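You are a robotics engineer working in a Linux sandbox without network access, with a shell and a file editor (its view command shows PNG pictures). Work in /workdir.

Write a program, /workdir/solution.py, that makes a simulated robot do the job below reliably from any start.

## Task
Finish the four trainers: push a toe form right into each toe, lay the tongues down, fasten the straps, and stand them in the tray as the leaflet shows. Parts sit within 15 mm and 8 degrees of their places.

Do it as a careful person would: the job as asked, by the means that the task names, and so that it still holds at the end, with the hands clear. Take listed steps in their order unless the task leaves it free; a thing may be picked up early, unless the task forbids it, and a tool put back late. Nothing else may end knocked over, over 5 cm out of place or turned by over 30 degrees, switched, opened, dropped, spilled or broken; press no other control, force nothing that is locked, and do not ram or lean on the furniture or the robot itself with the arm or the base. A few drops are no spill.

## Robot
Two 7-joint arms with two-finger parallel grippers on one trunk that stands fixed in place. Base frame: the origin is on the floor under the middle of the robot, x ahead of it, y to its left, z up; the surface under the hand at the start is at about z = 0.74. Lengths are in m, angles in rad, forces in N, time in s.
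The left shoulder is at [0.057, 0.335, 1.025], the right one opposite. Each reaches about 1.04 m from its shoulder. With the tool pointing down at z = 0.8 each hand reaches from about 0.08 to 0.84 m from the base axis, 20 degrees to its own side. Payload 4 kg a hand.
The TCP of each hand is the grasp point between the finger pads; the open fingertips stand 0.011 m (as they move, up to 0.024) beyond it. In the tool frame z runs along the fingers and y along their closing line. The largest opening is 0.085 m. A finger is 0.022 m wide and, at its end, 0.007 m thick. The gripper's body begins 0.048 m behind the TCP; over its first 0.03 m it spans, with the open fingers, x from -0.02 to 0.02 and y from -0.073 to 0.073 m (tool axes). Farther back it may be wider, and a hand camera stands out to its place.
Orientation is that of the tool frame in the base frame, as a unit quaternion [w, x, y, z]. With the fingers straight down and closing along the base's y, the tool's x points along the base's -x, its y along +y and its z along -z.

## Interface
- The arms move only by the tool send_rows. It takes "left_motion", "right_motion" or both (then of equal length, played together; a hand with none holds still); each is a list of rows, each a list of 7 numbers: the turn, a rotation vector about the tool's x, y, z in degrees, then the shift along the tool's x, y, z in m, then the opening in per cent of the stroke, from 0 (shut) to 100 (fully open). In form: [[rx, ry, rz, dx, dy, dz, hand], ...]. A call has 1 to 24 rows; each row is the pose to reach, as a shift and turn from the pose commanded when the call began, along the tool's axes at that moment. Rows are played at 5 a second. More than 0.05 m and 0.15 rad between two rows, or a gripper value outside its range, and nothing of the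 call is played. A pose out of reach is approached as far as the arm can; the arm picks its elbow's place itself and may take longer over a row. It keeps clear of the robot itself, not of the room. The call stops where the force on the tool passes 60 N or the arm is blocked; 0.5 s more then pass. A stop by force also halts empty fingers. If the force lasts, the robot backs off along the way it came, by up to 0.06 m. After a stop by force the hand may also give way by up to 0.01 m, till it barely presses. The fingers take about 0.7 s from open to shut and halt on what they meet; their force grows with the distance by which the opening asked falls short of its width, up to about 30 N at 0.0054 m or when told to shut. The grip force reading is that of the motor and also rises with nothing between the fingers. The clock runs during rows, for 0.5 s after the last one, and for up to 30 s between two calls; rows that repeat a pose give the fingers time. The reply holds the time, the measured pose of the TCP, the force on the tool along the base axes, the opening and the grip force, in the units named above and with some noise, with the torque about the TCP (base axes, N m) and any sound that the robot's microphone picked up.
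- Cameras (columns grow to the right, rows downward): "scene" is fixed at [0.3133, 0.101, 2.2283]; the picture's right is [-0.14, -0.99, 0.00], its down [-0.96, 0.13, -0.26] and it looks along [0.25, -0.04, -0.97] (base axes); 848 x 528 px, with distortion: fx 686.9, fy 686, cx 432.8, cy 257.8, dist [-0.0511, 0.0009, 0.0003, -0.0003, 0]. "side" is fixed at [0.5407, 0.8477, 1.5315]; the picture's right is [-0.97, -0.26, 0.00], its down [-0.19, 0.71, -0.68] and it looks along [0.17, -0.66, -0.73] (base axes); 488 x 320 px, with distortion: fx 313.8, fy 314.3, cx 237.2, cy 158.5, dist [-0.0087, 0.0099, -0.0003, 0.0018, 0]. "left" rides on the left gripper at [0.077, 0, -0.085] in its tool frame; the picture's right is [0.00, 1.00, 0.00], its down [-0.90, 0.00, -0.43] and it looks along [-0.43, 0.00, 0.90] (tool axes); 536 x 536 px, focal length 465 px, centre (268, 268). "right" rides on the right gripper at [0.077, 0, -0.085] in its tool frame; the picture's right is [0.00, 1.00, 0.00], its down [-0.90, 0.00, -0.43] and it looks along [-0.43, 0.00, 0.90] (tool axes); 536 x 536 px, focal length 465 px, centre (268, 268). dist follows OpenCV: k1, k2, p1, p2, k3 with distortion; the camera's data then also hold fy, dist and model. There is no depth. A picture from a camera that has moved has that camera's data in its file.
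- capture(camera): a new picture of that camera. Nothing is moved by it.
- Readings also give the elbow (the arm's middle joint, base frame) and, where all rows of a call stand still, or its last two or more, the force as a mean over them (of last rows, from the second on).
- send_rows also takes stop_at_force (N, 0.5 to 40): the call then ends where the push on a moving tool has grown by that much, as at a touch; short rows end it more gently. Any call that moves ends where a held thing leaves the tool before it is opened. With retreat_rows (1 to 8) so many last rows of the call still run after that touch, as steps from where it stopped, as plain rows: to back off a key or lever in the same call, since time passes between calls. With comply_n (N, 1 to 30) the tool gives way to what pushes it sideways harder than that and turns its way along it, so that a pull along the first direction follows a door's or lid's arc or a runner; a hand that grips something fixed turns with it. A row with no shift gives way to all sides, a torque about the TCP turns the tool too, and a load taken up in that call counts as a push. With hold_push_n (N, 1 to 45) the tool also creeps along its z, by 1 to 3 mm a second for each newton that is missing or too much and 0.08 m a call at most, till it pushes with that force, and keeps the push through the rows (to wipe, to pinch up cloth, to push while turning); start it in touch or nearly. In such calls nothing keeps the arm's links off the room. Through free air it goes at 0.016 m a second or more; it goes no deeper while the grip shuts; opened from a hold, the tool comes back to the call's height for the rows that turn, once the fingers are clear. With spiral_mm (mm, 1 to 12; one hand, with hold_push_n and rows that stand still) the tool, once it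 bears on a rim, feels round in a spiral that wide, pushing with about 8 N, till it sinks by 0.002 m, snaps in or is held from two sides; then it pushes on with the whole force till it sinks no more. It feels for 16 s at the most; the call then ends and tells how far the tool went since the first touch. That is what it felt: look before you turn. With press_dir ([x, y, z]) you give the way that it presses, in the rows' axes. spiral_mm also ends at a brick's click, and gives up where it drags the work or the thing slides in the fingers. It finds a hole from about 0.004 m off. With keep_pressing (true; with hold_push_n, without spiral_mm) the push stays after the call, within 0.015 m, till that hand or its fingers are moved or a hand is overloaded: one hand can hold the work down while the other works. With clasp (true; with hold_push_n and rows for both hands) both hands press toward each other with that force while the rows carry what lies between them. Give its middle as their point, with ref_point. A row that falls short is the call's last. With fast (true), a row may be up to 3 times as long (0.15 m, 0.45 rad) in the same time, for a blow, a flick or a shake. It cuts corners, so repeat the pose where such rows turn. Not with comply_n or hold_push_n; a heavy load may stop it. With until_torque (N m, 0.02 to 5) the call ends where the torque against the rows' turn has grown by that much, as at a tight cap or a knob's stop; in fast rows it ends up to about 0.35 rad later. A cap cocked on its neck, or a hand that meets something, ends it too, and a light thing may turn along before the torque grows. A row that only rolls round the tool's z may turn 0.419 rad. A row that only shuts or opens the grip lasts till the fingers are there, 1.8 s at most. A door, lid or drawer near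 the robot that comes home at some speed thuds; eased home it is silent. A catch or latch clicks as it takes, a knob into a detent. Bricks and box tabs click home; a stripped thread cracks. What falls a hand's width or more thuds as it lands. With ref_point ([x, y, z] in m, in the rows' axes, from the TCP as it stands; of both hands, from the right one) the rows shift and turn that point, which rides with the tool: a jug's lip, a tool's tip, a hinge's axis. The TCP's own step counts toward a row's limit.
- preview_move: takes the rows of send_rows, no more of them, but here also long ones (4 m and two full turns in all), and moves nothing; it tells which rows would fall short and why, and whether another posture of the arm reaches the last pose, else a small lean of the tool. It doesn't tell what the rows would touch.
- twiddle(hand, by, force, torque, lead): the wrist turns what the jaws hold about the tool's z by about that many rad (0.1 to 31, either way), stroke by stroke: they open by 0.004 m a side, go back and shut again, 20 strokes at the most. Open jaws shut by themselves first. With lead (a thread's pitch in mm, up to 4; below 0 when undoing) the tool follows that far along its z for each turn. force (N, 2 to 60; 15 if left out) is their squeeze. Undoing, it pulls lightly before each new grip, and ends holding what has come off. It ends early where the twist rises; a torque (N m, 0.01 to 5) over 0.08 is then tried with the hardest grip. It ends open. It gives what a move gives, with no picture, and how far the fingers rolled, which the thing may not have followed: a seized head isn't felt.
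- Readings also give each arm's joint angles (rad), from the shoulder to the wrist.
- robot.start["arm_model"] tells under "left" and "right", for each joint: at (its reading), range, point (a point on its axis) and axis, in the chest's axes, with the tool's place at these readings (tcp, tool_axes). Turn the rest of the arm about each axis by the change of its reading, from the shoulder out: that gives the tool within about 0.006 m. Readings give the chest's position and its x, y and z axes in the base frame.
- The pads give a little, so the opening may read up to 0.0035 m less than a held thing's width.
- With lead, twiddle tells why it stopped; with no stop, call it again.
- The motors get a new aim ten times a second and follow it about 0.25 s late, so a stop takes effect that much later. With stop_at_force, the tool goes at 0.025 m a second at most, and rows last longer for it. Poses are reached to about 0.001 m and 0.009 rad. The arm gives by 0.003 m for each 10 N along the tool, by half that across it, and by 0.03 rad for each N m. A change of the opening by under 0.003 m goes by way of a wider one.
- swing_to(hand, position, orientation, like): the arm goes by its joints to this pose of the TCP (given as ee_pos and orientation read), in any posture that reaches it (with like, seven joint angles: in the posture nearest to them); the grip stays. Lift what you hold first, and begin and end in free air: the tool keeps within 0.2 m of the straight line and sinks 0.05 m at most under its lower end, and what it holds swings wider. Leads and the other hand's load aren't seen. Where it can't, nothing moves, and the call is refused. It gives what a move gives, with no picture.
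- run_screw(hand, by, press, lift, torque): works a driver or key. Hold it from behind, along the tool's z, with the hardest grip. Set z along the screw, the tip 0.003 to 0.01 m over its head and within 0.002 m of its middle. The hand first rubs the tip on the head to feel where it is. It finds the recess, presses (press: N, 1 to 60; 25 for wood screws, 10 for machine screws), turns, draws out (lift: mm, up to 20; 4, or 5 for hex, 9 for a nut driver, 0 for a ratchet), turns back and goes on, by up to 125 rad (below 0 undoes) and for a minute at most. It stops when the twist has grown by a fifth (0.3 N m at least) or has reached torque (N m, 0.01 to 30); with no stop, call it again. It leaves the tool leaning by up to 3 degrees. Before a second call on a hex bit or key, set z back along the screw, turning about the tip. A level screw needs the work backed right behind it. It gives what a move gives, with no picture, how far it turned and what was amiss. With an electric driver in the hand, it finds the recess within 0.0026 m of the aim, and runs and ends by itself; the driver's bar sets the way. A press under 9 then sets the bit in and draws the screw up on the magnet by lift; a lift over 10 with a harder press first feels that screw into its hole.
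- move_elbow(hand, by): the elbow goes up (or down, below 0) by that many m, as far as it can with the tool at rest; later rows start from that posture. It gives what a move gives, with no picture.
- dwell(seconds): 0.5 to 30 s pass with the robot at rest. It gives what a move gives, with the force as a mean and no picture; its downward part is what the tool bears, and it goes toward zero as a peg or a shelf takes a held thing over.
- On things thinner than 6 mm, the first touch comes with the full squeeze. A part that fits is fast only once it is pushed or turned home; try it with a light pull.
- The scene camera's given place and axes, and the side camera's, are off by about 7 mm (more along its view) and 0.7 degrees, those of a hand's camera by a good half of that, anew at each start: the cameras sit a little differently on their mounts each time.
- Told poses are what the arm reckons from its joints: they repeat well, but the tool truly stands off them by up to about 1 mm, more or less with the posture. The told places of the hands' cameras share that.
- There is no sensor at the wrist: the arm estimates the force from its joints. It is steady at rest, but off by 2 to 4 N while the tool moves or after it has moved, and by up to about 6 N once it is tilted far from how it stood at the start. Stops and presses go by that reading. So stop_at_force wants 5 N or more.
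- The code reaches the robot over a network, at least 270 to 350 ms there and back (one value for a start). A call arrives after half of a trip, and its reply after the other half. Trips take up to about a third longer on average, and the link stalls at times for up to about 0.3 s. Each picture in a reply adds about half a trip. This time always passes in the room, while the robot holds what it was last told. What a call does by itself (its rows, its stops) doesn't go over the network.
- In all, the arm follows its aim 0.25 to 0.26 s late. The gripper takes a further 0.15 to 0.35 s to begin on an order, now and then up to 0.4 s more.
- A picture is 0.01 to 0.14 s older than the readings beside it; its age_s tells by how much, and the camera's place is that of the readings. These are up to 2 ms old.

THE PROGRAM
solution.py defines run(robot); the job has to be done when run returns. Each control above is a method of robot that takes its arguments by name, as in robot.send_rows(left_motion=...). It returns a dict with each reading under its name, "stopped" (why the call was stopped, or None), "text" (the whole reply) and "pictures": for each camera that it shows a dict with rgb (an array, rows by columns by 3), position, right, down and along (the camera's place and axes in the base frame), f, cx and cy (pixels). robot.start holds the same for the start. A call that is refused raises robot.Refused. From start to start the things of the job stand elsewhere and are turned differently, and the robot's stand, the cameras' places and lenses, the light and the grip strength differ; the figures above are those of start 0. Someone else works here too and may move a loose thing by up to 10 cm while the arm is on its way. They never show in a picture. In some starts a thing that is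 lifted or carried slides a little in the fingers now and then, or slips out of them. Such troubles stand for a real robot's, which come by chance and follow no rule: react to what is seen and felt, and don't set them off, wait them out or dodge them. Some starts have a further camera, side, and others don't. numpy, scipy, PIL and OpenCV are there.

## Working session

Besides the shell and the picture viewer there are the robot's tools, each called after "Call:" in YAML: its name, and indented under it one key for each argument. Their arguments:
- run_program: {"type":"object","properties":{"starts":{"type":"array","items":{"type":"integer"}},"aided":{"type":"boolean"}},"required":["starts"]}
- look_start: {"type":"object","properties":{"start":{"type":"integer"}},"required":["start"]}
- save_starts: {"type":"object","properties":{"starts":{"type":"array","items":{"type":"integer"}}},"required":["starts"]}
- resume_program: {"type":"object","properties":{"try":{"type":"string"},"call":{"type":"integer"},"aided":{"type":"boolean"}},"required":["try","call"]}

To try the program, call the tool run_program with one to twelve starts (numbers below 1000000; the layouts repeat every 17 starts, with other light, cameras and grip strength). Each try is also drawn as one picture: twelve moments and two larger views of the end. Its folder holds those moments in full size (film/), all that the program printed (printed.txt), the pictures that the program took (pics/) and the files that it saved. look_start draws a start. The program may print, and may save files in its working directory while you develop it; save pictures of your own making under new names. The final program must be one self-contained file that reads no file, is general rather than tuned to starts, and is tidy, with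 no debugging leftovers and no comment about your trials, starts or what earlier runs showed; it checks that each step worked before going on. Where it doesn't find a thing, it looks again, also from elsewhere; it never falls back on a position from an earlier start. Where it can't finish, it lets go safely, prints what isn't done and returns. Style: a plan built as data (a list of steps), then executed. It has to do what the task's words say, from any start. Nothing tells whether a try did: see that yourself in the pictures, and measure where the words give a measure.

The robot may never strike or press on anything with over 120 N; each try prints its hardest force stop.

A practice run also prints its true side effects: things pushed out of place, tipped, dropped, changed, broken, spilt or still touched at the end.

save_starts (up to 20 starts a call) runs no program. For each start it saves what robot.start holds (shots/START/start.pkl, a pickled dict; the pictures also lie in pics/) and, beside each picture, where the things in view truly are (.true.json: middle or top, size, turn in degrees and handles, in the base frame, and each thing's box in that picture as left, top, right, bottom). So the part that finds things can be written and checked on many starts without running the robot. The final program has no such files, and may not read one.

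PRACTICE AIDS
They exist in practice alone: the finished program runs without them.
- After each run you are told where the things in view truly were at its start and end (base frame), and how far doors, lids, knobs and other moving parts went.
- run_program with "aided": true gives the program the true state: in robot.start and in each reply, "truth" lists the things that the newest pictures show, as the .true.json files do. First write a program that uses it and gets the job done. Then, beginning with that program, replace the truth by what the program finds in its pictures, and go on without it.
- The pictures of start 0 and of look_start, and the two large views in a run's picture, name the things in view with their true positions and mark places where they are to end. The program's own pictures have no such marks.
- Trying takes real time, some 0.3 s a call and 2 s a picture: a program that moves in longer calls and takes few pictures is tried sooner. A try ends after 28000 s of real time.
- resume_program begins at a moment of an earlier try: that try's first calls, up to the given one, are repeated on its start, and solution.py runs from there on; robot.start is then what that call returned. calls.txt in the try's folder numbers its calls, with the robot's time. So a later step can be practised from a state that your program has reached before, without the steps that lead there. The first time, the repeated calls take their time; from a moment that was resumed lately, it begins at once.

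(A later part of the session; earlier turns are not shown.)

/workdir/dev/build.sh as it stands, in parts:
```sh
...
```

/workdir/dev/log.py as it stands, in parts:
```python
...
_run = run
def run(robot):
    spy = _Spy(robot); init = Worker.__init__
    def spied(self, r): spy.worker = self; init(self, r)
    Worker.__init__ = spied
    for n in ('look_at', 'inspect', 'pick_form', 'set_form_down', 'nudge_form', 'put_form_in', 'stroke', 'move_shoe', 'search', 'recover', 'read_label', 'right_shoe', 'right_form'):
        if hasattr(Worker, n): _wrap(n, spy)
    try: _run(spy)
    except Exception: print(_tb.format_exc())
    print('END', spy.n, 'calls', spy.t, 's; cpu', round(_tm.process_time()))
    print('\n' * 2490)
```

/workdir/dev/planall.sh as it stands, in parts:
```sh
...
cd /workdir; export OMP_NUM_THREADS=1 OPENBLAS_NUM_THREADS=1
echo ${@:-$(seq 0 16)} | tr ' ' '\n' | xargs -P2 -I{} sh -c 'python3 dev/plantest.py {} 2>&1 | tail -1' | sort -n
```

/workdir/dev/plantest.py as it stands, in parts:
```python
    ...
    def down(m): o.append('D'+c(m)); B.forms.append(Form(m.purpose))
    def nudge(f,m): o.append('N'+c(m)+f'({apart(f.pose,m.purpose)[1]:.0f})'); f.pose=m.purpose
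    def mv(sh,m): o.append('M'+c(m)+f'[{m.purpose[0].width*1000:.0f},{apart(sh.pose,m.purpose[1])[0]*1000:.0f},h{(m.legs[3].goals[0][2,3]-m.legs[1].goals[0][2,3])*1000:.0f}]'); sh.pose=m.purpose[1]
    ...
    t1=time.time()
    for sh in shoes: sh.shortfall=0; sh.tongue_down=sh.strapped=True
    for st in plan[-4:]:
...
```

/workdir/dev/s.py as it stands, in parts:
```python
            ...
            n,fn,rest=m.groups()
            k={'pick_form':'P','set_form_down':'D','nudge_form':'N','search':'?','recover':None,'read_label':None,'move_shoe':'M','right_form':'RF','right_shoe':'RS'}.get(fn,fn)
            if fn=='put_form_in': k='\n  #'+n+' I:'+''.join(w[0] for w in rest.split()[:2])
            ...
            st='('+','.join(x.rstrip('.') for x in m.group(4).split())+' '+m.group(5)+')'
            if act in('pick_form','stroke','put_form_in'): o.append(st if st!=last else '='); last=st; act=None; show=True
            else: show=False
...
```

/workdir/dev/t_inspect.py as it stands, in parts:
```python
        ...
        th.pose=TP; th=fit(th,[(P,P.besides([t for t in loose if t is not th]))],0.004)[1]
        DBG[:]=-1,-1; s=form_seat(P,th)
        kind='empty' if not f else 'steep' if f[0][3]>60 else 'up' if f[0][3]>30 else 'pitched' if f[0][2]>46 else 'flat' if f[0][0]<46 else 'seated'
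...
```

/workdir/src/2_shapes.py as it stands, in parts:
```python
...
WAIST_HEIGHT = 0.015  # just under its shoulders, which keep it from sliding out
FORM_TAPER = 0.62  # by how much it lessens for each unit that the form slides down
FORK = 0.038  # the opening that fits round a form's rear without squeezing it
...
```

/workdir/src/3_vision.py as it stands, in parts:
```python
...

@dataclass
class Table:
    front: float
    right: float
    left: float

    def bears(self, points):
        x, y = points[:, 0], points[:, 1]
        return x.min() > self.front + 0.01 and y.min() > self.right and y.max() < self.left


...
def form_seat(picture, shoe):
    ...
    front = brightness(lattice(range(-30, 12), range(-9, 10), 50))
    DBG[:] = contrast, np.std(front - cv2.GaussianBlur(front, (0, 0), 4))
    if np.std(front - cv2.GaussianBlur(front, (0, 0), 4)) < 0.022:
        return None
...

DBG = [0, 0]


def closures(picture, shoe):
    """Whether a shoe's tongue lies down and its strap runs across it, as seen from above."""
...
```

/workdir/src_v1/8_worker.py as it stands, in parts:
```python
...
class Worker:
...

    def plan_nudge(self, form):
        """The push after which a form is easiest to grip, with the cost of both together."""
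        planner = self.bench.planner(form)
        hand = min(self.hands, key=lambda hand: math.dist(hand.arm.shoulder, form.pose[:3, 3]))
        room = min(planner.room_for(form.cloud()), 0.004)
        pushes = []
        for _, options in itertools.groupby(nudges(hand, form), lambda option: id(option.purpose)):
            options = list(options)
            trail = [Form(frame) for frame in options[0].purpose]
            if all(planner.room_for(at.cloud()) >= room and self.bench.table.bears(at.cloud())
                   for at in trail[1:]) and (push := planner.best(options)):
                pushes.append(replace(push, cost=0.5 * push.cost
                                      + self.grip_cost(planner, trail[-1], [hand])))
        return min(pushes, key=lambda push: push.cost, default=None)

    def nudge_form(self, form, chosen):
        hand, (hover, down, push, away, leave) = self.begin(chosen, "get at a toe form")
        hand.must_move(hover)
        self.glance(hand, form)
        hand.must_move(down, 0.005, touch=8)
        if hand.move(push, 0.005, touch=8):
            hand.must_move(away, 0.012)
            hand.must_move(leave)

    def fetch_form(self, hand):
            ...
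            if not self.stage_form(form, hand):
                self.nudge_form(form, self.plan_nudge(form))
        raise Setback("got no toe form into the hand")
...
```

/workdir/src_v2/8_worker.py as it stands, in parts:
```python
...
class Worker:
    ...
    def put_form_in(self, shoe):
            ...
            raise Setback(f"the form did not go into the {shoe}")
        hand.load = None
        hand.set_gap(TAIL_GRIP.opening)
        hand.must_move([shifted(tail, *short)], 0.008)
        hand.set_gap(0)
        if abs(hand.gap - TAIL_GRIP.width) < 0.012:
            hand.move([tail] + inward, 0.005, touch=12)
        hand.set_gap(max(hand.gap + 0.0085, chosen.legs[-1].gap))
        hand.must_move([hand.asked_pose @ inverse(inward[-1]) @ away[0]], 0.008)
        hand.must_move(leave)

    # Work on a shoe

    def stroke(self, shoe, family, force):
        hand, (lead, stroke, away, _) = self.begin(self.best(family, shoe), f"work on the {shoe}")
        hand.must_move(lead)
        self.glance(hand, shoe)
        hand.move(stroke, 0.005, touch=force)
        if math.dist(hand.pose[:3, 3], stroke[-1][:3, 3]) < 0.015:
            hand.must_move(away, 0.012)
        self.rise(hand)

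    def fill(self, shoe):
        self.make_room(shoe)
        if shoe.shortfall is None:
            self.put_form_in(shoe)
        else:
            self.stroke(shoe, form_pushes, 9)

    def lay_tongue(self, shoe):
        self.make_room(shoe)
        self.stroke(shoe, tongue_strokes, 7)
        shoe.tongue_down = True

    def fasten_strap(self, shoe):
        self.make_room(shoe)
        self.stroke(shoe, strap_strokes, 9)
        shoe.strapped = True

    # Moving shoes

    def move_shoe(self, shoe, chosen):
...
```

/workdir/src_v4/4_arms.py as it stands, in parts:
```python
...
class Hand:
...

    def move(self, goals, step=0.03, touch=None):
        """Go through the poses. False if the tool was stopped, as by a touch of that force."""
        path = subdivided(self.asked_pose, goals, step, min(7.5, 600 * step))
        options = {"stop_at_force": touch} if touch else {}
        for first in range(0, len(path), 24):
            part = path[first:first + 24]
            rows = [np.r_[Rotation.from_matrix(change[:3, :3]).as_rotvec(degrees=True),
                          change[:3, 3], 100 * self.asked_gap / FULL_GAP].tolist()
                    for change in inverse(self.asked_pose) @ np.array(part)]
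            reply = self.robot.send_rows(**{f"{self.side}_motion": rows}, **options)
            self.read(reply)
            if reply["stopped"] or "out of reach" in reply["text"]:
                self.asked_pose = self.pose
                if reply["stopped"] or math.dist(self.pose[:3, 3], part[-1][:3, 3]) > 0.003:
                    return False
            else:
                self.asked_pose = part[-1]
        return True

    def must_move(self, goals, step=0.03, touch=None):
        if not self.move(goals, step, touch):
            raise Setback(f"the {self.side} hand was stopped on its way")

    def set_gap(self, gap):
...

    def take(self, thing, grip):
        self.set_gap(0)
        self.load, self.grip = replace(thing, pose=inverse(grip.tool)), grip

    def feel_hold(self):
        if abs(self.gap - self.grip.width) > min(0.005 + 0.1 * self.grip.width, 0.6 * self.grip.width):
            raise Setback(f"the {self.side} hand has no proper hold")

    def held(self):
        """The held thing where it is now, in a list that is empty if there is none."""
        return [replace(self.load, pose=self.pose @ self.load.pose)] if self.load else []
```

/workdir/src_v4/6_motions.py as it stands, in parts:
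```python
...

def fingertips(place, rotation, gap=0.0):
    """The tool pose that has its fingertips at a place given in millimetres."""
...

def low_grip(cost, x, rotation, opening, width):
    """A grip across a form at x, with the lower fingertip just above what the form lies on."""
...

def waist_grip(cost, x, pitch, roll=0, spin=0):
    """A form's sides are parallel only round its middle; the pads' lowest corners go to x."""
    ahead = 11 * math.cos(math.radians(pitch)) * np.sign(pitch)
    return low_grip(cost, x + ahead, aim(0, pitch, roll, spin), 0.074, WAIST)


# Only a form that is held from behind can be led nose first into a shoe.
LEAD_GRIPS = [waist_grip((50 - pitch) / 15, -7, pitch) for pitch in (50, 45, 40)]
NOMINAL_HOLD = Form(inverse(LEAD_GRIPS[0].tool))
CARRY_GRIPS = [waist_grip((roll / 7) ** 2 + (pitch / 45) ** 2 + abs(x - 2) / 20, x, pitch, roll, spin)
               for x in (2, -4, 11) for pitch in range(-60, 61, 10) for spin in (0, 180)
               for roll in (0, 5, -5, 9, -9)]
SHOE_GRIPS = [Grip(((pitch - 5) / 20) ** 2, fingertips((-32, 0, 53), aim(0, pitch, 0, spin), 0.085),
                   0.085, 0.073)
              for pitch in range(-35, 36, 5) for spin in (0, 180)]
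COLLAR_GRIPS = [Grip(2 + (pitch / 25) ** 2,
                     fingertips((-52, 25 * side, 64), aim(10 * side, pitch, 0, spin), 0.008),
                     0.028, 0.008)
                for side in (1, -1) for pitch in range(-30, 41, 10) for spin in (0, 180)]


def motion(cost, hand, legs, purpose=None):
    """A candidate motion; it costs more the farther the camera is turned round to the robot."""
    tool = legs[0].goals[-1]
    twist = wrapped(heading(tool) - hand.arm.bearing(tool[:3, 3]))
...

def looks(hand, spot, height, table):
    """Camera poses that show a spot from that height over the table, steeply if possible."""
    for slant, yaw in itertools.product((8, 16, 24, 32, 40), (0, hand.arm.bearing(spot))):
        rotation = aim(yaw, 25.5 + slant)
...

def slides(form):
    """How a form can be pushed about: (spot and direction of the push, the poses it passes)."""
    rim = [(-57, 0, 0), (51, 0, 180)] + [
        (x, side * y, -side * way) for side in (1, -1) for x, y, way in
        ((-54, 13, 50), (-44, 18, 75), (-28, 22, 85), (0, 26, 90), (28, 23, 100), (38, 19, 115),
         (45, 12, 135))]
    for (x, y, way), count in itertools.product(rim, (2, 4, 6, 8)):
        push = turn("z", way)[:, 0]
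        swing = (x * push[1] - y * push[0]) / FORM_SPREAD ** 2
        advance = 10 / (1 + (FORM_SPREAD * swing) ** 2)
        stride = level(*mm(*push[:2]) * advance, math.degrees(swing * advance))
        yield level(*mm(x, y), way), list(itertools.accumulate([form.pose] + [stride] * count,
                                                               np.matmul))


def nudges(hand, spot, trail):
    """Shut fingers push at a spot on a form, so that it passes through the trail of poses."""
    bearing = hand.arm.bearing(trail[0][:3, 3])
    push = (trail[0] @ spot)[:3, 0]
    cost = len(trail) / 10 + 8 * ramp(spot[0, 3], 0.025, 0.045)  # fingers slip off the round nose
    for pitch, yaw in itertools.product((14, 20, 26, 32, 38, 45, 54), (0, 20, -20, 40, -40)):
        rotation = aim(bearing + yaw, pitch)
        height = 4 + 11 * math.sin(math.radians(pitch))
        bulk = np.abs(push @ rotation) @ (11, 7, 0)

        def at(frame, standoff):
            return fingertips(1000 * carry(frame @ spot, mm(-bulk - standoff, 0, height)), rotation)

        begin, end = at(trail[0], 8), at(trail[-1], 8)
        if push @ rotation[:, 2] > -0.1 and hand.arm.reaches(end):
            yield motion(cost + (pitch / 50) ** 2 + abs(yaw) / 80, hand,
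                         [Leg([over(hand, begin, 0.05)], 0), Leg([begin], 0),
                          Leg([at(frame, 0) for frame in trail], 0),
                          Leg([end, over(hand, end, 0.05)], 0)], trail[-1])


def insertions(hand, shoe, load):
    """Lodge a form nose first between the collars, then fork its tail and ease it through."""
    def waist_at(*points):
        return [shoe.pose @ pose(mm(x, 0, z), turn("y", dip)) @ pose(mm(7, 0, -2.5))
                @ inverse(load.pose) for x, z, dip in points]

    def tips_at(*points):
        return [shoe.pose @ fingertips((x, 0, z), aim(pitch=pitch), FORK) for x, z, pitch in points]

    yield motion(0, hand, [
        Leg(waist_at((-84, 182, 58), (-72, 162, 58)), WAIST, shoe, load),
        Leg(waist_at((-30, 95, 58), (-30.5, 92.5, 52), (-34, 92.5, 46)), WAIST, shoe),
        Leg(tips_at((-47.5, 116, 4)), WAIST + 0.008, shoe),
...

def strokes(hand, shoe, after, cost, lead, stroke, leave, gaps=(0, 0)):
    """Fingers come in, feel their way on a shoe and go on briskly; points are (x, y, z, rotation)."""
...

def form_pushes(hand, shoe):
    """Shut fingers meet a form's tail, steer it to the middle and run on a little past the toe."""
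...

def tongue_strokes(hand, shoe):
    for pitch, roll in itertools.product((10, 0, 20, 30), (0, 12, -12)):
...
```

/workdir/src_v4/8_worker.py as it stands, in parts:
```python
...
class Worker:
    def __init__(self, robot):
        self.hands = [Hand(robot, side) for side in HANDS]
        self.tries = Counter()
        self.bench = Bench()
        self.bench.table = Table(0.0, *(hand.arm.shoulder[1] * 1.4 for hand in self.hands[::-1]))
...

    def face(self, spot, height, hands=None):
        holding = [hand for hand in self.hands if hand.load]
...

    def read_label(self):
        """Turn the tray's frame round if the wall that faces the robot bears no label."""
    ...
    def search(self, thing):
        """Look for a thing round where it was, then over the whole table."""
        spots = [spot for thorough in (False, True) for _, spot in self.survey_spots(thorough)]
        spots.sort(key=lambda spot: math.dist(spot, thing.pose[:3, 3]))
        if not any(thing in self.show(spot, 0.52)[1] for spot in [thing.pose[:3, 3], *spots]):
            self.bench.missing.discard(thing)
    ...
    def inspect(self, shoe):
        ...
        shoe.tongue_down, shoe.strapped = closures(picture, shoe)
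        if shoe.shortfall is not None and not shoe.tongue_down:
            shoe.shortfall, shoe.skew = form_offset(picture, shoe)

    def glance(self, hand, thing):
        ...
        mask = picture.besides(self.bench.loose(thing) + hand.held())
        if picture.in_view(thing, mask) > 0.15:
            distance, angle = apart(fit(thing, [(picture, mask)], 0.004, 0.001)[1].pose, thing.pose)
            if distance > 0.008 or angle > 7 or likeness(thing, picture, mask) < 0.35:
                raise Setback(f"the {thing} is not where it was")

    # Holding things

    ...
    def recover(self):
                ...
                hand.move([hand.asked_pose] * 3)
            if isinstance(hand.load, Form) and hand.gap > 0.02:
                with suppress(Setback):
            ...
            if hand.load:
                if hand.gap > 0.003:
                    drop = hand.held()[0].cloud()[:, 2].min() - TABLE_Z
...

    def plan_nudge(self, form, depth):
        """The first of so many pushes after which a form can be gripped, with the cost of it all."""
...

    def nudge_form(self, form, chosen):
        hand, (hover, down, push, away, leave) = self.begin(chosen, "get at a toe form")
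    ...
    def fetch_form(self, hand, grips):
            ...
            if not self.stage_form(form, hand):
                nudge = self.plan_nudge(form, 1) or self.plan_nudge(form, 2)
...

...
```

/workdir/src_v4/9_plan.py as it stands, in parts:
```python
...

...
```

```bash
cd /workdir && cat > /tmp/ed3.py <<'E'
exec(open('/workdir/dev/ed.py').read())
sub(V,'    DBG[:] = contrast, np.std(front - cv2.GaussianBlur(front, (0, 0), 4))\n','')
sub(V,'DBG = [0, 0]\n\n\n','')
sub(V,'< 0.022:','< 0.025:')
sub('dev/t_inspect.py','DBG[:]=-1,-1','DBG=-1,-1')
# ---- arms
sub(SH,"FORM_TAPER = 0.62  # by how much it lessens for each unit that the form slides down","FORM_TAPER = 0.62  # by how much the width lessens for each unit of height")
between(A,'    def move(self, goals','    def must_move','''    def move(self, goals, step=0.03, touch=None):
        """Go through the poses. False if the tool was stopped, as by a touch of that force."""
        path = subdivided(self.asked_pose, goals, step, min(7.5, 600 * step))
        options = {"stop_at_force": touch} if touch else {}
        while path:
            part, path = path[:24], path[24:]
            rows = [np.r_[Rotation.from_matrix(change[:3, :3]).as_rotvec(degrees=True),
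                          change[:3, 3], 100 * self.asked_gap / FULL_GAP].tolist()
                    for change in inverse(self.asked_pose) @ np.array(part)]
            reply = self.robot.send_rows(**{f"{self.side}_motion": rows}, **options)
            self.read(reply)
            if not reply["stopped"] and "out of reach" not in reply["text"]:
                self.asked_pose = part[-1]
                continue
            self.asked_pose = self.pose
            distances = [math.dist(self.pose[:3, 3], tool[:3, 3]) for tool in part]
            if "left the tool" in str(reply["stopped"]) and not self.load:
                path = subdivided(self.pose, part[np.argmin(distances):] + path, step)
            elif reply["stopped"] or distances[-1] > 0.003:
                return False
        return True

''')
between(A,'    def take(self','    def held(','''    def take(self, thing, grip):
        self.set_gap(grip.width - grip.squeeze)
        self.load, self.grip = replace(thing, pose=inverse(grip.tool)), grip

    def feels_something(self):
        return self.gap > self.asked_gap + 0.0012

    def feel_hold(self):
        if not self.feels_something() or abs(self.gap - self.grip.width) > 0.005 + self.grip.width / 10:
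            raise Setback(f"the {self.side} hand has no proper hold")

''')
# ---- motions
between(M,'@dataclass\nclass Grip','def fingertips','''@dataclass
class Grip:
    cost: float
    tool: np.ndarray  # in the thing's frame
    opening: float
    width: float
    squeeze: float  # by how much less than that width the fingers are asked for


''')
between(M,'def low_grip','def motion(','''def waist_grip(cost, x, pitch, roll=0, spin=0):
    """A form's sides are parallel only round its middle; the pads' lowest corners go to x."""
    rotation = aim(0, pitch, roll, spin)
    corner = 11 * rotation[:, 0] * -np.sign(round(rotation[2, 0], 3))
    height = 1000 * WAIST_HEIGHT - abs(roll) / 4
    return Grip(cost, fingertips((x, 0, height) - corner, rotation, WAIST), 0.068, WAIST, 0.0043)


# Only a form that is held from behind can be led nose first into a shoe.
LEAD_GRIPS = [waist_grip((50 - pitch) / 15, -7, pitch) for pitch in (50, 45, 40)]
NOMINAL_HOLD = Form(inverse(LEAD_GRIPS[0].tool))
CARRY_GRIPS = [waist_grip((roll / 6) ** 2 + (pitch / 45) ** 2 + abs(x - 2) / 20, x, pitch, roll, spin)
               for x in (2, -4, 9) for pitch in range(-60, 61, 10) for spin in (0, 180)
               for roll in (0, 4, -4, 8, -8)]
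SHOE_GRIPS = [Grip(((pitch - 5) / 20) ** 2, fingertips((-32, 0, 53), aim(0, pitch, 0, spin), 0.085),
                   0.085, 0.073, 0.073)
              for pitch in range(-35, 36, 5) for spin in (0, 180)]
COLLAR_GRIPS = [Grip(2 + (pitch / 25) ** 2,
                     fingertips((-52, 25 * side, 64), aim(10 * side, pitch, 0, spin), 0.008),
                     0.028, 0.008, 0.008)
                for side in (1, -1) for pitch in range(-30, 41, 10) for spin in (0, 180)]


''')
between(M,'def slides(form)','def insertions','''def slides(form):
    """How a form can be pushed about: (spot and direction of the push, the poses it passes)."""
    rim = [(-57, 0, 0), (51, 0, 180)] + [
        (x, side * y, -side * way) for side in (1, -1) for x, y, way in
        ((-44, 18, 78), (-28, 22, 85), (0, 26, 90), (24, 24, 98), (34, 21, 108))]
    for (x, y, way), count in itertools.product(rim, (3, 5, 7, 9)):
        push = turn("z", way)[:, 0]
        swing = (x * push[1] - y * push[0]) / FORM_SPREAD ** 2
        advance = 10 / (1 + (FORM_SPREAD * swing) ** 2)
        stride = level(*mm(*push[:2]) * advance, math.degrees(swing * advance))
        yield level(*mm(x, y), way), list(itertools.accumulate([form.pose] + [stride] * count,
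                                                               np.matmul))


def run_up(tool, way, points):
    """How far the shut fingers can go that way before they meet one of the points."""
    boxes = hand_boxes(0)[:4]
    boxes[:, 2] = -boxes[:, 3]
    local = np.repeat(carry(inverse(tool), points), 2, axis=1)
    crossings = (local[:, None] - boxes) / np.repeat(way @ tool[:3, :3] + 1e-9, 2)
    enter, leave = np.sort(crossings.reshape(-1, 3, 2)).T
    return enter.max(0)[enter.max(0) < leave.min(0)].min(initial=math.inf)


def nudges(hand, spot, trail):
    """Shut fingers push or draw a form by a spot, so that it passes through the trail of poses."""
    bearing = hand.arm.bearing(trail[0][:3, 3])
    tips = (4, 18) if spot[0, 3] < -0.02 else (4,)
    for pitch, yaw, tip in itertools.product((14, 20, 26, 32, 38, 45, 54), (0, 25, -25), tips):
        rotation = aim(bearing + yaw, pitch)
        place = mm(0, 0, tip + 11 * math.sin(math.radians(pitch)))

        def at(frame, standoff=0.0):
            tool, way = fingertips(1000 * carry(frame @ spot, place), rotation), (frame @ spot)[:3, 0]
            return shifted(tool, *way * (min(run_up(tool, way, Form(frame).cloud()), 0) - standoff))

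        if hand.arm.reaches(begin := at(trail[0], 0.008)) and hand.arm.reaches(at(trail[-1])):
            end = at(trail[-1], 0.008)
            yield motion((pitch / 50) ** 2 + abs(yaw) / 80 + tip / 20 + 40 * max(spot[0, 3], 0), hand,
                         [Leg([over(hand, begin, 0.05)], 0), Leg([begin], 0),
                          Leg([at(frame) for frame in trail[1::2]], 0),
                          Leg([end, over(hand, end, 0.05)], 0)], trail[-1])


def fork_legs(shoe):
    """Round the tail of a form that is lodged between the collars, down with it, and away."""
    def tips_at(*points):
        return [shoe.pose @ fingertips((x, 0, z), aim(pitch=pitch), FORK) for x, z, pitch in points]

    return [Leg(tips_at((-47.5, 116, 4)), WAIST + 0.012, shoe),
            Leg(tips_at((-41, 102, 4), (-39, 89, 8), (-36, 85, 12)), FORK, shoe),
            Leg(tips_at((-50, 125, 8)), FORK + 0.010, shoe)]


def form_easings(hand, shoe):
    yield motion(0, hand, fork_legs(shoe))


''')
between(M,'def insertions','def strokes(','''def insertions(hand, shoe, load):
    """Lodge a form nose first between the collars, then ease it through."""
    def rim_at(*points):
        return [shoe.pose @ pose(mm(x, 0, z), turn("y", dip)) @ pose(mm(7, 0, -2.5))
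                @ inverse(load.pose) for x, z, dip in points]

    yield motion(0, hand, [Leg(rim_at((-84, 182, 58), (-72, 162, 58)), WAIST, shoe, load),
                           Leg(rim_at((-30, 95, 58), (-30.5, 92.5, 52), (-34, 92.5, 46)), WAIST, shoe),
                           *fork_legs(shoe)])


''')
between(M,'def form_pushes','def tongue_strokes','''def form_pushes(hand, shoe, seat=Seat(50)):
    """Shut fingers meet a form's tail high up, steer it to the middle and push it on."""
    meeting, aside = -22 - min(seat.shortfall, 52), np.clip(1.3 * seat.skew, -7, 7)
    behind = np.clip(meeting - 6, -79, -45)
    if seat.standing:
        behind, feel, push = -48, [(-48, 0, 52)], (-45, 0, 50)
    elif seat.shortfall > 38:
        feel, push = [(behind, 0, 84), (behind + 12, aside / 2, 79)], (-38, aside / 2, 58)
    else:
        feel, push = [(behind, 0, 52), (meeting, aside, 50)], (-8, 0, 50)
    leave = [push] * 3 + [(push[0] - 14, 0, push[2] + 2), (push[0] - 20, 0, 125)]
    for pitch in (0, 6, -6, 12):
        yield strokes(hand, shoe, shoe, abs(pitch) / 6,
                      *([(*point, aim(pitch=pitch)) for point in points]
                        for points in ([(behind, 0, 135)], feel, leave)))


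def form_presses(hand, shoe, seat=Seat(20)):
    """The fingers open between heel and form, and so press it home with a firmer push."""
    middle = np.clip(-22 - seat.shortfall, -66, -41)
    for spin, pitch in itertools.product((90, -90), (0, 6)):
        lean, behind = aim(0, pitch, 0, spin), min(middle, -55)
        yield strokes(hand, shoe, shoe, pitch / 3, [(behind, 0, 122, lean)],
                      [(behind, 0, 55, lean), (middle, 0, 55, lean)], [(middle, 0, 125, lean)],
                      (0, 0.052))


''')
# looks with a given yaw
sub(M,'def looks(hand, spot, height, table):','def looks(hand, spot, height, table, yaws=None):')
sub(M,'itertools.product((8, 16, 24, 32, 40), (0, hand.arm.bearing(spot))):','itertools.product((8, 16, 24, 32, 40), yaws or (0, hand.arm.bearing(spot))):')
# ---- worker
between(W,'    def face(self','    def read_label','''    def face(self, spot, height, hands=None, yaws=None):
        holding = [hand for hand in self.hands if hand.load]
        options = [replace(option, cost=option.cost + 2 * abs(spot[1] - hand.pose[1, 3]))
                   for hand in hands or holding or self.hands
                   for option in looks(hand, np.asarray(spot), height, self.bench.table, yaws)]
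        return self.begin(self.bench.planner().best(options), "look there")[0]

    def survey_views(self, thorough):
        """(hand, spot, yaws); views that are turned against each other tie down a camera's mount."""
        for hand in self.hands:
            y = hand.arm.shoulder[1]
            views = [(0.76, 0.1, None), (0.78, y + 0.1, None), (0.72, y, None),
                     (0.76, 0.25 * y, (55, 40)), (0.76, 0.25 * y + 0.1, (-55, -40, -25, 0))]
            if thorough:
                views = [(0.95, y - 0.1, None), (0.95, y + 0.25, None), (0.65, y + 0.3, None),
                         (0.62, y - 0.1, None)]
            yield from ((hand, (*spot, TABLE_Z), yaws) for *spot, yaws in views)

    def survey(self):
        """Calibrate the hand cameras and find the table and everything on it."""
        shots = []
        for thorough in (False, True):
            for hand, spot, yaws in self.survey_views(thorough):
                with suppress(Setback):
                    shots.append((hand, self.face(spot, 0.55, [hand], yaws).capture()))
            for hand in self.hands:
                hand.mount = calibrate_mount([shot for by, shot in shots if by is hand])
            if self.bench.discover([Picture(shot, by.mount, FULL_GAP) for by, shot in shots]):
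                break
        if not self.bench.tray:
            raise Setback("the tray was not found")
        self.read_label()

''')
sub(W,'''        spots = [spot for thorough in (False, True) for _, spot in self.survey_spots(thorough)]
        spots.sort(key=lambda spot: math.dist(spot, thing.pose[:3, 3]))
''','''        spots = {spot for thorough in (False, True)
                 for _, spot, yaws in self.survey_views(thorough) if not yaws}
        spots = sorted(spots, key=lambda spot: math.dist(spot, thing.pose[:3, 3]))
''')
sub(W,'''        if shoe.shortfall is not None and not shoe.tongue_down:
            shoe.shortfall, shoe.skew = form_offset(picture, shoe)''','''        if shoe.seat and not shoe.tongue_down:
            shoe.seat = form_seat(picture, shoe)''')
between(W,'        if picture.in_view(thing, mask) > 0.15:','    # Holding things','''        if picture.in_view(thing, mask) > 0.15:
            best = fit(thing, [(picture, mask)], 0.004, 0.001)[0]
            if picture.score(thing, mask) <= max(0.72 * best, 0):
                raise Setback(f"the {thing} is not where it was")

''')
sub(W,'if isinstance(hand.load, Form) and hand.gap > 0.02:','if isinstance(hand.load, Form) and hand.feels_something():')
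sub(W,'if hand.gap > 0.003:','if hand.feels_something():')
between(W,'    def plan_nudge','    def nudge_form','''    def plan_nudge(self, form):
        """The push that leaves a form best to grip, even if it should fall a little short."""
        planner = self.bench.planner(form)
        hand = min(self.hands, key=lambda hand: math.dist(hand.arm.shoulder, form.pose[:3, 3]))

        def stretch(frame):
            return min(math.dist(hand.arm.shoulder, wrist)
                       for wrist in carry(frame, mm((200, 0, 250), (-200, 0, 250))))

        def prospect(frame):
            pick = planner.best(picks(hand, Form(frame), CARRY_GRIPS))
            return min(pick.cost, 8) if pick else 10

        options = []
        for spot, trail in sorted(slides(form), key=lambda slide: stretch(slide[1][-1])):
            swept = np.vstack([carry(frame, Form.surface * 0.9) for frame in trail[1:]])
            if (len(options) < 12 and planner.room_for(swept) > 0.001 and self.bench.table.bears(swept)
                    and (push := planner.best(nudges(hand, spot, trail)))):
                cost = 30 * stretch(trail[-1]) + 0.7 * prospect(trail[-1]) + 0.4 * prospect(trail[-3])
                options.append(replace(push, cost=0.5 * push.cost + cost))
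        return min(options, key=lambda option: option.cost, default=None)

''')
sub(W,'self.plan_nudge(form, 1) or self.plan_nudge(form, 2)','self.plan_nudge(form)')
between(W,'        hand.load, shoe.shortfall = None, math.inf','    def lay_tongue','''        hand.load = None
        self.work_fork(hand, chosen.legs[2:5])

    def work_fork(self, hand, legs):
        for leg, touch in zip(legs, (None, 12, None)):
            hand.set_gap(leg.gap)
            hand.move(leg.goals, 0.005 if touch else 0.008, touch)
        self.rise(hand)

    def ease_form(self, shoe):
        chosen = self.best(form_easings, shoe)
        hand = self.begin(chosen, f"reach into the {shoe}")[0]
        self.glance(hand, shoe)
        self.work_fork(hand, chosen.legs)

    # Work on a shoe

    def stroke(self, shoe, family, force, *details):
        chosen = self.best(family, shoe, *details)
        hand, (lead, stroke, away, _) = self.begin(chosen, f"work on the {shoe}")
        hand.must_move(lead)
        self.glance(hand, shoe)
        hand.move(stroke, 0.005, touch=force)
        if math.dist(hand.pose[:3, 3], stroke[-1][:3, 3]) < 0.015:
            hand.set_gap(chosen.legs[2].gap)
            hand.set_gap(chosen.legs[1].gap)
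            hand.must_move(away, 0.02)
        self.rise(hand)

    def fill(self, shoe):
        """Bring the form one stage on, by another means if the last one gained nothing."""
        self.make_room(shoe)
        seat, before = shoe.seat, self.seats.get(shoe)
        stalled = seat and before and seat.standing == before.standing and (
            seat.shortfall >= before.shortfall - 4)
        self.seats[shoe], self.tries[shoe] = seat, self.tries[shoe] + 1 if stalled else 0
        if not seat:
            return self.put_form_in(shoe)
        push = partial(self.stroke, shoe, form_pushes, 12, seat)
        press = partial(self.stroke, shoe, form_presses, 9, seat)
        edge = partial(self.stroke, shoe, heel_strokes, 9)
        if seat.standing:
            means = [partial(self.ease_form, shoe), push]
        elif seat.shortfall > 55 or seat.shortfall > 46 and abs(seat.skew) > 7:
            means = [edge, edge, push]
        elif seat.shortfall > 46:
            means = [push, edge]
        else:
            means = [press, push] if 4.5 < seat.shortfall < 15 else [push, press]
        return means[self.tries[shoe] % len(means)]()

''')
sub(W,'''        lodge = lodge @ planned @ inverse(hand.load.pose)
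''','''        lodge, shoe.seat = lodge @ planned @ inverse(hand.load.pose), Seat()
''')
sub(W,'_, (hover, lodge, fork, ease, away, _) = self.begin','_, (hover, lodge, *_) = self.begin')
sub(W,'        self.tries = Counter()\n','        self.tries, self.seats = Counter(), {}\n')
sub(W,"families = [partial(insertions, load=NOMINAL_HOLD)] if shoe.shortfall is None else []","families = [] if shoe.seat else [partial(insertions, load=NOMINAL_HOLD)]")
sub(PN,'rounds=7','rounds=12')
sub('dev/plantest.py','sh.shortfall=0;','sh.seat=Seat(0);')
sub('dev/plantest.py',"f'({apart(f.pose,m.purpose)[1]:.0f})')","f'({apart(f.pose,m.purpose)[1]:.0f},{(m.purpose-f.pose)[0,3]*1000:+.0f})')")
sub('dev/log.py',"'stroke', ","'stroke', 'ease_form', ")
sub('dev/s.py',"'right_form':'RF'","'ease_form':'E','right_form':'RF'")
sub('dev/s.py',"if act in('pick_form','stroke','put_form_in')","if act in('pick_form','stroke','put_form_in','ease_form')")
E
python3 /tmp/ed3.py && grep -n shortfall src/8_worker.py | head -3; time dev/planall.sh | sed 's/ M[lr][0-9.]*\[73,[0-9]*,h[0-9]*\]/ M/g'
```

```text
345:            seat.shortfall >= before.shortfall - 4)
354:        elif seat.shortfall > 55 or seat.shortfall > 46 and abs(seat.skew) > 7:
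356:        elif seat.shortfall > 46:
0 Pl0.3 Dl1.5 Pl0.4 | Pl0.8 | Nr25.9(21,-14) Nr19.9(59,-54) Pr0.3 Dr0.0 Pr0.0 | Pr5.8 Dr0.0 Pr0.0 | M M M M 9s 0s
1 M Pl2.0 | Nl24.6(36,-22) Pl1.0 Dl0.0 Pl0.0 | Pr0.1 | Nr26.3(36,-22) Pr4.4 Dr0.0 Pr0.0 | M M M M 9s 0s
2 Pl0.5 Dl0.0 Pl0.0 | Nl20.6(64,+32) Pl0.4 Dl1.5 Pl0.3 | Pr0.0 | Nr18.8(50,-28) Pr2.6 | M M M M 9s 0s
3 Pl1.5 Dl7.1 Pl0.0 Dl1.2 Pl0.3 | Nl18.9(64,-27) Pl0.7 | Pr1.2 Dr1.4 Pr0.4 | Nr18.8(64,-32) Pr0.6 Dr0.0 Pr0.0 | M M M M 10s 0s
4 Pl0.1 | Nl26.2(36,-23) Pl3.6 Dl0.0 Pl0.0 | Nr23.9(36,-22) Pr0.6 Dr0.0 Pr0.0 | Nr21.2(0,-44) Pr2.1 Dr1.3 Pr0.4 | M M M M 10s 0s
5 Pl0.0 | Nl31.0(36,+23) Pl4.8 Dl8.0 Pl0.1 Dl1.2 Pl0.4 | Nr21.3(36,-22) Pr2.4 | Nr20.1(52,-30) Pr0.3 Dr7.6 Pl0.1 Dl0.9 Pr0.0 | M M M M 11s 0s
6 M Nl22.2(46,-38) Pl1.2 Dl2.0 Pl0.3 | Nl34.2(21,-14) Nl34.3(0,+10) Nl34.7(0,+10) Nl34.9(0,+10) Nl23.3(21,-12) Pl1.1 | Pr0.5 Dr0.0 Pr0.0 | Nr22.4(59,-47) Pr0.4 | M M M M 14s 0s
7 Pl0.2 | Nl24.4(50,+29) Pl0.9 Dl7.6 Pl0.4 Dl1.7 Pl0.3 | Pr1.1 | Nr19.1(52,-40) Pr0.2 Dr7.5 Pl0.4 Dl1.5 Pr0.1 | M M M M M M M 10s 3s
8 Pl0.4 Dl7.7 Pl0.1 Dl1.3 Pl0.3 | Nl22.1(59,-39) Pl0.5 Dl7.7 Pl0.1 Dl1.3 Pl0.3 | Pr0.0 | Nr34.1(21,-14) Nr25.2(0,-28) Pr2.0 Dr0.0 Pr0.0 | M M M M 11s 0s
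9 Pl0.6 Dl1.7 Pl0.4 | Nl19.6(50,-30) Pl0.3 Dl0.0 Pl0.0 | Nr19.4(50,-30) Pr0.3 Dr0.0 Pr0.0 | Nr20.2(64,+34) Pr0.3 Dr1.5 Pr0.4 | M M M M 13s 0s
10 M Pl0.8 Dl7.6 Pl0.0 Dl1.3 Pl0.3 | Nl22.9(64,+34) Pl1.0 Dl7.6 Pl0.0 Dl1.3 Pl0.3 | Pr0.8 Dr7.7 Pl0.1 Dl0.9 Pr0.0 | Nr23.3(36,-23) Pr1.8 | M M M M 15s 0s
11 Pl2.5 Dl0.1 Pl0.1 | Nl19.1(52,-58) Pl0.2 Dl1.5 Pl0.4 | Nr18.9(64,-38) Pr0.2 Dr0.0 Pr0.0 | Nr19.1(59,-52) Pr0.7 | M M M M 12s 0s
12 Pl0.5 Dl1.6 Pl0.4 | Nl20.6(36,-23) Pl1.8 | Nr19.6(59,-49) Pr0.3 Dr0.0 Pr0.0 | Mr3.5[8,60,h0] Nr21.5(64,+30) Pr0.9 Dr1.4 Pr0.4 | M M M M 17s 0s
13 Pl0.5 Dl7.8 Pl0.0 Dl1.2 Pl0.3 | Nl23.2(64,+32) Pl0.5 Dl7.8 Pl0.0 Dl1.2 Pl0.3 | Pr0.9 Dr7.8 Pl0.2 Dl0.9 Pr0.0 | Nr19.3(41,-35) Pr1.0 Dr1.3 Pr0.4 | M M M M 14s 0s
14 Pl5.2 Dl0.2 Pl0.0 | Nl21.6(52,-13) Pl0.5 Dl1.8 Pl0.4 | Nr20.1(36,-22) Pr0.4 Dr0.1 Pr0.0 | M Nr20.1(36,-20) Pr0.3 Dr0.1 Pr0.0 | M M M M 15s 0s
15 Pl0.5 Dl1.8 Pl0.4 | Pl0.9 Dl6.8 Pr0.8 Dr0.2 Pl0.0 | Pr0.2 | M Pr0.2 | M M M M 9s 1s
16 Pl4.3 Dl0.1 Pl0.0 | Nl21.3(64,+28) Pl1.0 Dl2.0 Pl0.3 | Nr22.6(46,-35) Pr0.5 Dr0.0 Pr0.0 | Nr24.3(46,-5) Pr0.8 Dr7.4 Pl0.2 Dl0.9 Pr0.0 | M M M M 13s 0s
real	1m53.592s
user	3m35.535s
sys	0m1.077s
```

```bash
cd /workdir && cat > /tmp/ed4.py <<'E'
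exec(open('/workdir/dev/ed.py').read())
sub(W,'''        lodge, shoe.seat = lodge @ planned @ inverse(hand.load.pose), Seat()
''','''        lodge = lodge @ planned @ inverse(hand.load.pose)
''')
sub(W,'''        planned, chosen = hand.load.pose, self.best(''','''        shoe.seat = Seat()
        planned, chosen = hand.load.pose, self.best(''')
between(PN,'    return [Step(words','def carry_out','''    work = [Step(words.format(shoe), shoe, act, is_done)
            for words, order, act, is_done in stages for shoe in order]
    last_checks = [step for shoe in shoes for step in work[len(shoes):] if step.shoe is shoe]
    return work + last_checks


''')
sub(PN,'each for all the shoes."""','each for all the shoes, and a last look at every shoe."""')
between(PN,'def run(robot)',None,'''def run(robot):
    worker = Worker(robot)
    try:
        worker.survey()
        given_up = set()
        for step in make_plan(worker):
            if step.shoe not in given_up and not carry_out(worker, step):
                given_up.add(step.shoe)
                print(f"not done: {step.words}, and what comes after it for that trainer")
    except Setback as setback:
        print(f"not done: the whole job, since {setback}")
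    for hand in worker.hands:
        with suppress(Setback):
            worker.retire(hand)
''')
E
python3 /tmp/ed4.py
dev/build.sh log; cat > /tmp/sv.py <<'E'
exec(open('/workdir/dev/env.py').read())
R,shoes,forms,tray,table=layout(3); W=Worker(R)
for hand,spot,yaws in W.survey_views(False):
    m=W.bench.planner().best(looks(hand,np.asarray(spot),0.55,W.bench.table,yaws)); print(hand.side,np.round(spot,2),yaws,m and (round(m.cost,1),round(heading(m.legs[0].goals[0]))))
B=W.bench; B.table,B.shoes,B.forms,B.tray=table,shoes,forms,tray
for sh in shoes: print([ (m:=W.best(f,sh,*a)) and round(m.cost,1) for f,a in ((form_easings,()),(form_pushes,(Seat(standing=True),)),(form_pushes,(Seat(52,3),)),(form_pushes,(Seat(22,3),)),(form_presses,(Seat(44),)),(form_presses,(Seat(10),)),(heel_strokes,()))])
print(carry(LEAD_GRIPS[0].tool,corners(hand_boxes(WAIST)[:1])[0])*1000)
E
python3 /tmp/sv.py
```

```text
2029 solution.py
left [0.76 0.1  0.74] None (np.float64(0.8), 0)
left [0.78 0.43 0.74] None (np.float64(0.8), 0)
left [0.72 0.33 0.74] None (np.float64(0.8), 0)
left [0.76 0.08 0.74] (55, 40) None
left [0.76 0.18 0.74] (-55, -40, -25, 0) (np.float64(0.8), 0)
right [0.76 0.1  0.74] None (np.float64(1.3), 32)
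right [ 0.78 -0.23  0.74] None (np.float64(0.8), 0)
right [ 0.72 -0.33  0.74] None (np.float64(0.8), 0)
right [ 0.76 -0.08  0.74] (55, 40) (np.float64(1.5), 40)
right [0.76 0.02 0.74] (-55, -40, -25, 0) (np.float64(0.8), 0)
[np.float64(0.0), np.float64(0.0), np.float64(0.0), np.float64(1.0), np.float64(0.4), np.float64(0.4), np.float64(0.4)]
[np.float64(0.0), np.float64(0.0), np.float64(0.0), np.float64(1.0), np.float64(0.4), np.float64(0.4), np.float64(0.4)]
[np.float64(0.0), np.float64(0.0), np.float64(0.0), np.float64(1.0), np.float64(0.4), np.float64(0.4), np.float64(0.4)]
[np.float64(0.0), np.float64(0.0), np.float64(0.0), np.float64(1.0), np.float64(0.3), np.float64(0.3), np.float64(0.3)]
[[-14.66  -24.65   21.428]
 [ -7.    -24.65   15.   ]
 [-14.66  -32.65   21.428]
 [ -7.    -32.65   15.   ]
 [ -0.519 -24.65   38.281]
 [  7.141 -24.65   31.853]
 [ -0.519 -32.65   38.281]
 [  7.141 -32.65   31.853]]
```

```bash
cd /workdir && cat > /tmp/ed5.py <<'E'
exec(open('/workdir/dev/ed.py').read())
sub(W,"(0.76, 0.25 * y, (55, 40)), (0.76, 0.25 * y + 0.1, (-55, -40, -25, 0))]","(0.70, y + 0.16, [60]), (0.70, y - 0.04, [-60])]")
E
python3 /tmp/ed5.py; python3 /tmp/sv.py | head -10; dev/build.sh log
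```

```text
left [0.76 0.1  0.74] None (np.float64(0.8), 0)
left [0.78 0.43 0.74] None (np.float64(0.8), 0)
left [0.72 0.33 0.74] None (np.float64(0.8), 0)
left [0.7  0.49 0.74] [60] (np.float64(1.9), 60)
left [0.7  0.29 0.74] [-60] None
right [0.76 0.1  0.74] None (np.float64(1.3), 32)
right [ 0.78 -0.23  0.74] None (np.float64(0.8), 0)
right [ 0.72 -0.33  0.74] None (np.float64(0.8), 0)
right [ 0.7  -0.17  0.74] [60] None
right [ 0.7  -0.37  0.74] [-60] (np.float64(1.9), -60)
2029 solution.py
```

```bash
cd /workdir && cat > /tmp/ed5.py <<'E'
exec(open('/workdir/dev/ed.py').read())
sub(W,"(0.70, y + 0.16, [60]), (0.70, y - 0.04, [-60])]","(0.70, 1.3 * y + 0.06, [math.copysign(60, y)]),\n                     (0.72, 0.5 * y + 0.04, [math.copysign(30, -y)])]")
E
python3 /tmp/ed5.py; python3 /tmp/sv.py | head -10 | cut -c1-70; dev/build.sh log
```

```text
left [0.76 0.1  0.74] None (np.float64(0.8), 0)
left [0.78 0.43 0.74] None (np.float64(0.8), 0)
left [0.72 0.33 0.74] None (np.float64(0.8), 0)
left [0.7  0.49 0.74] [60.0] (np.float64(1.9), 60)
left [0.72 0.2  0.74] [-30.0] (np.float64(1.3), -30)
right [0.76 0.1  0.74] None (np.float64(1.3), 32)
right [ 0.78 -0.23  0.74] None (np.float64(0.8), 0)
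right [ 0.72 -0.33  0.74] None (np.float64(0.8), 0)
right [ 0.7  -0.37  0.74] [-60.0] (np.float64(1.9), -60)
right [ 0.72 -0.13  0.74] [30.0] (np.float64(1.3), 30)
2030 solution.py
```

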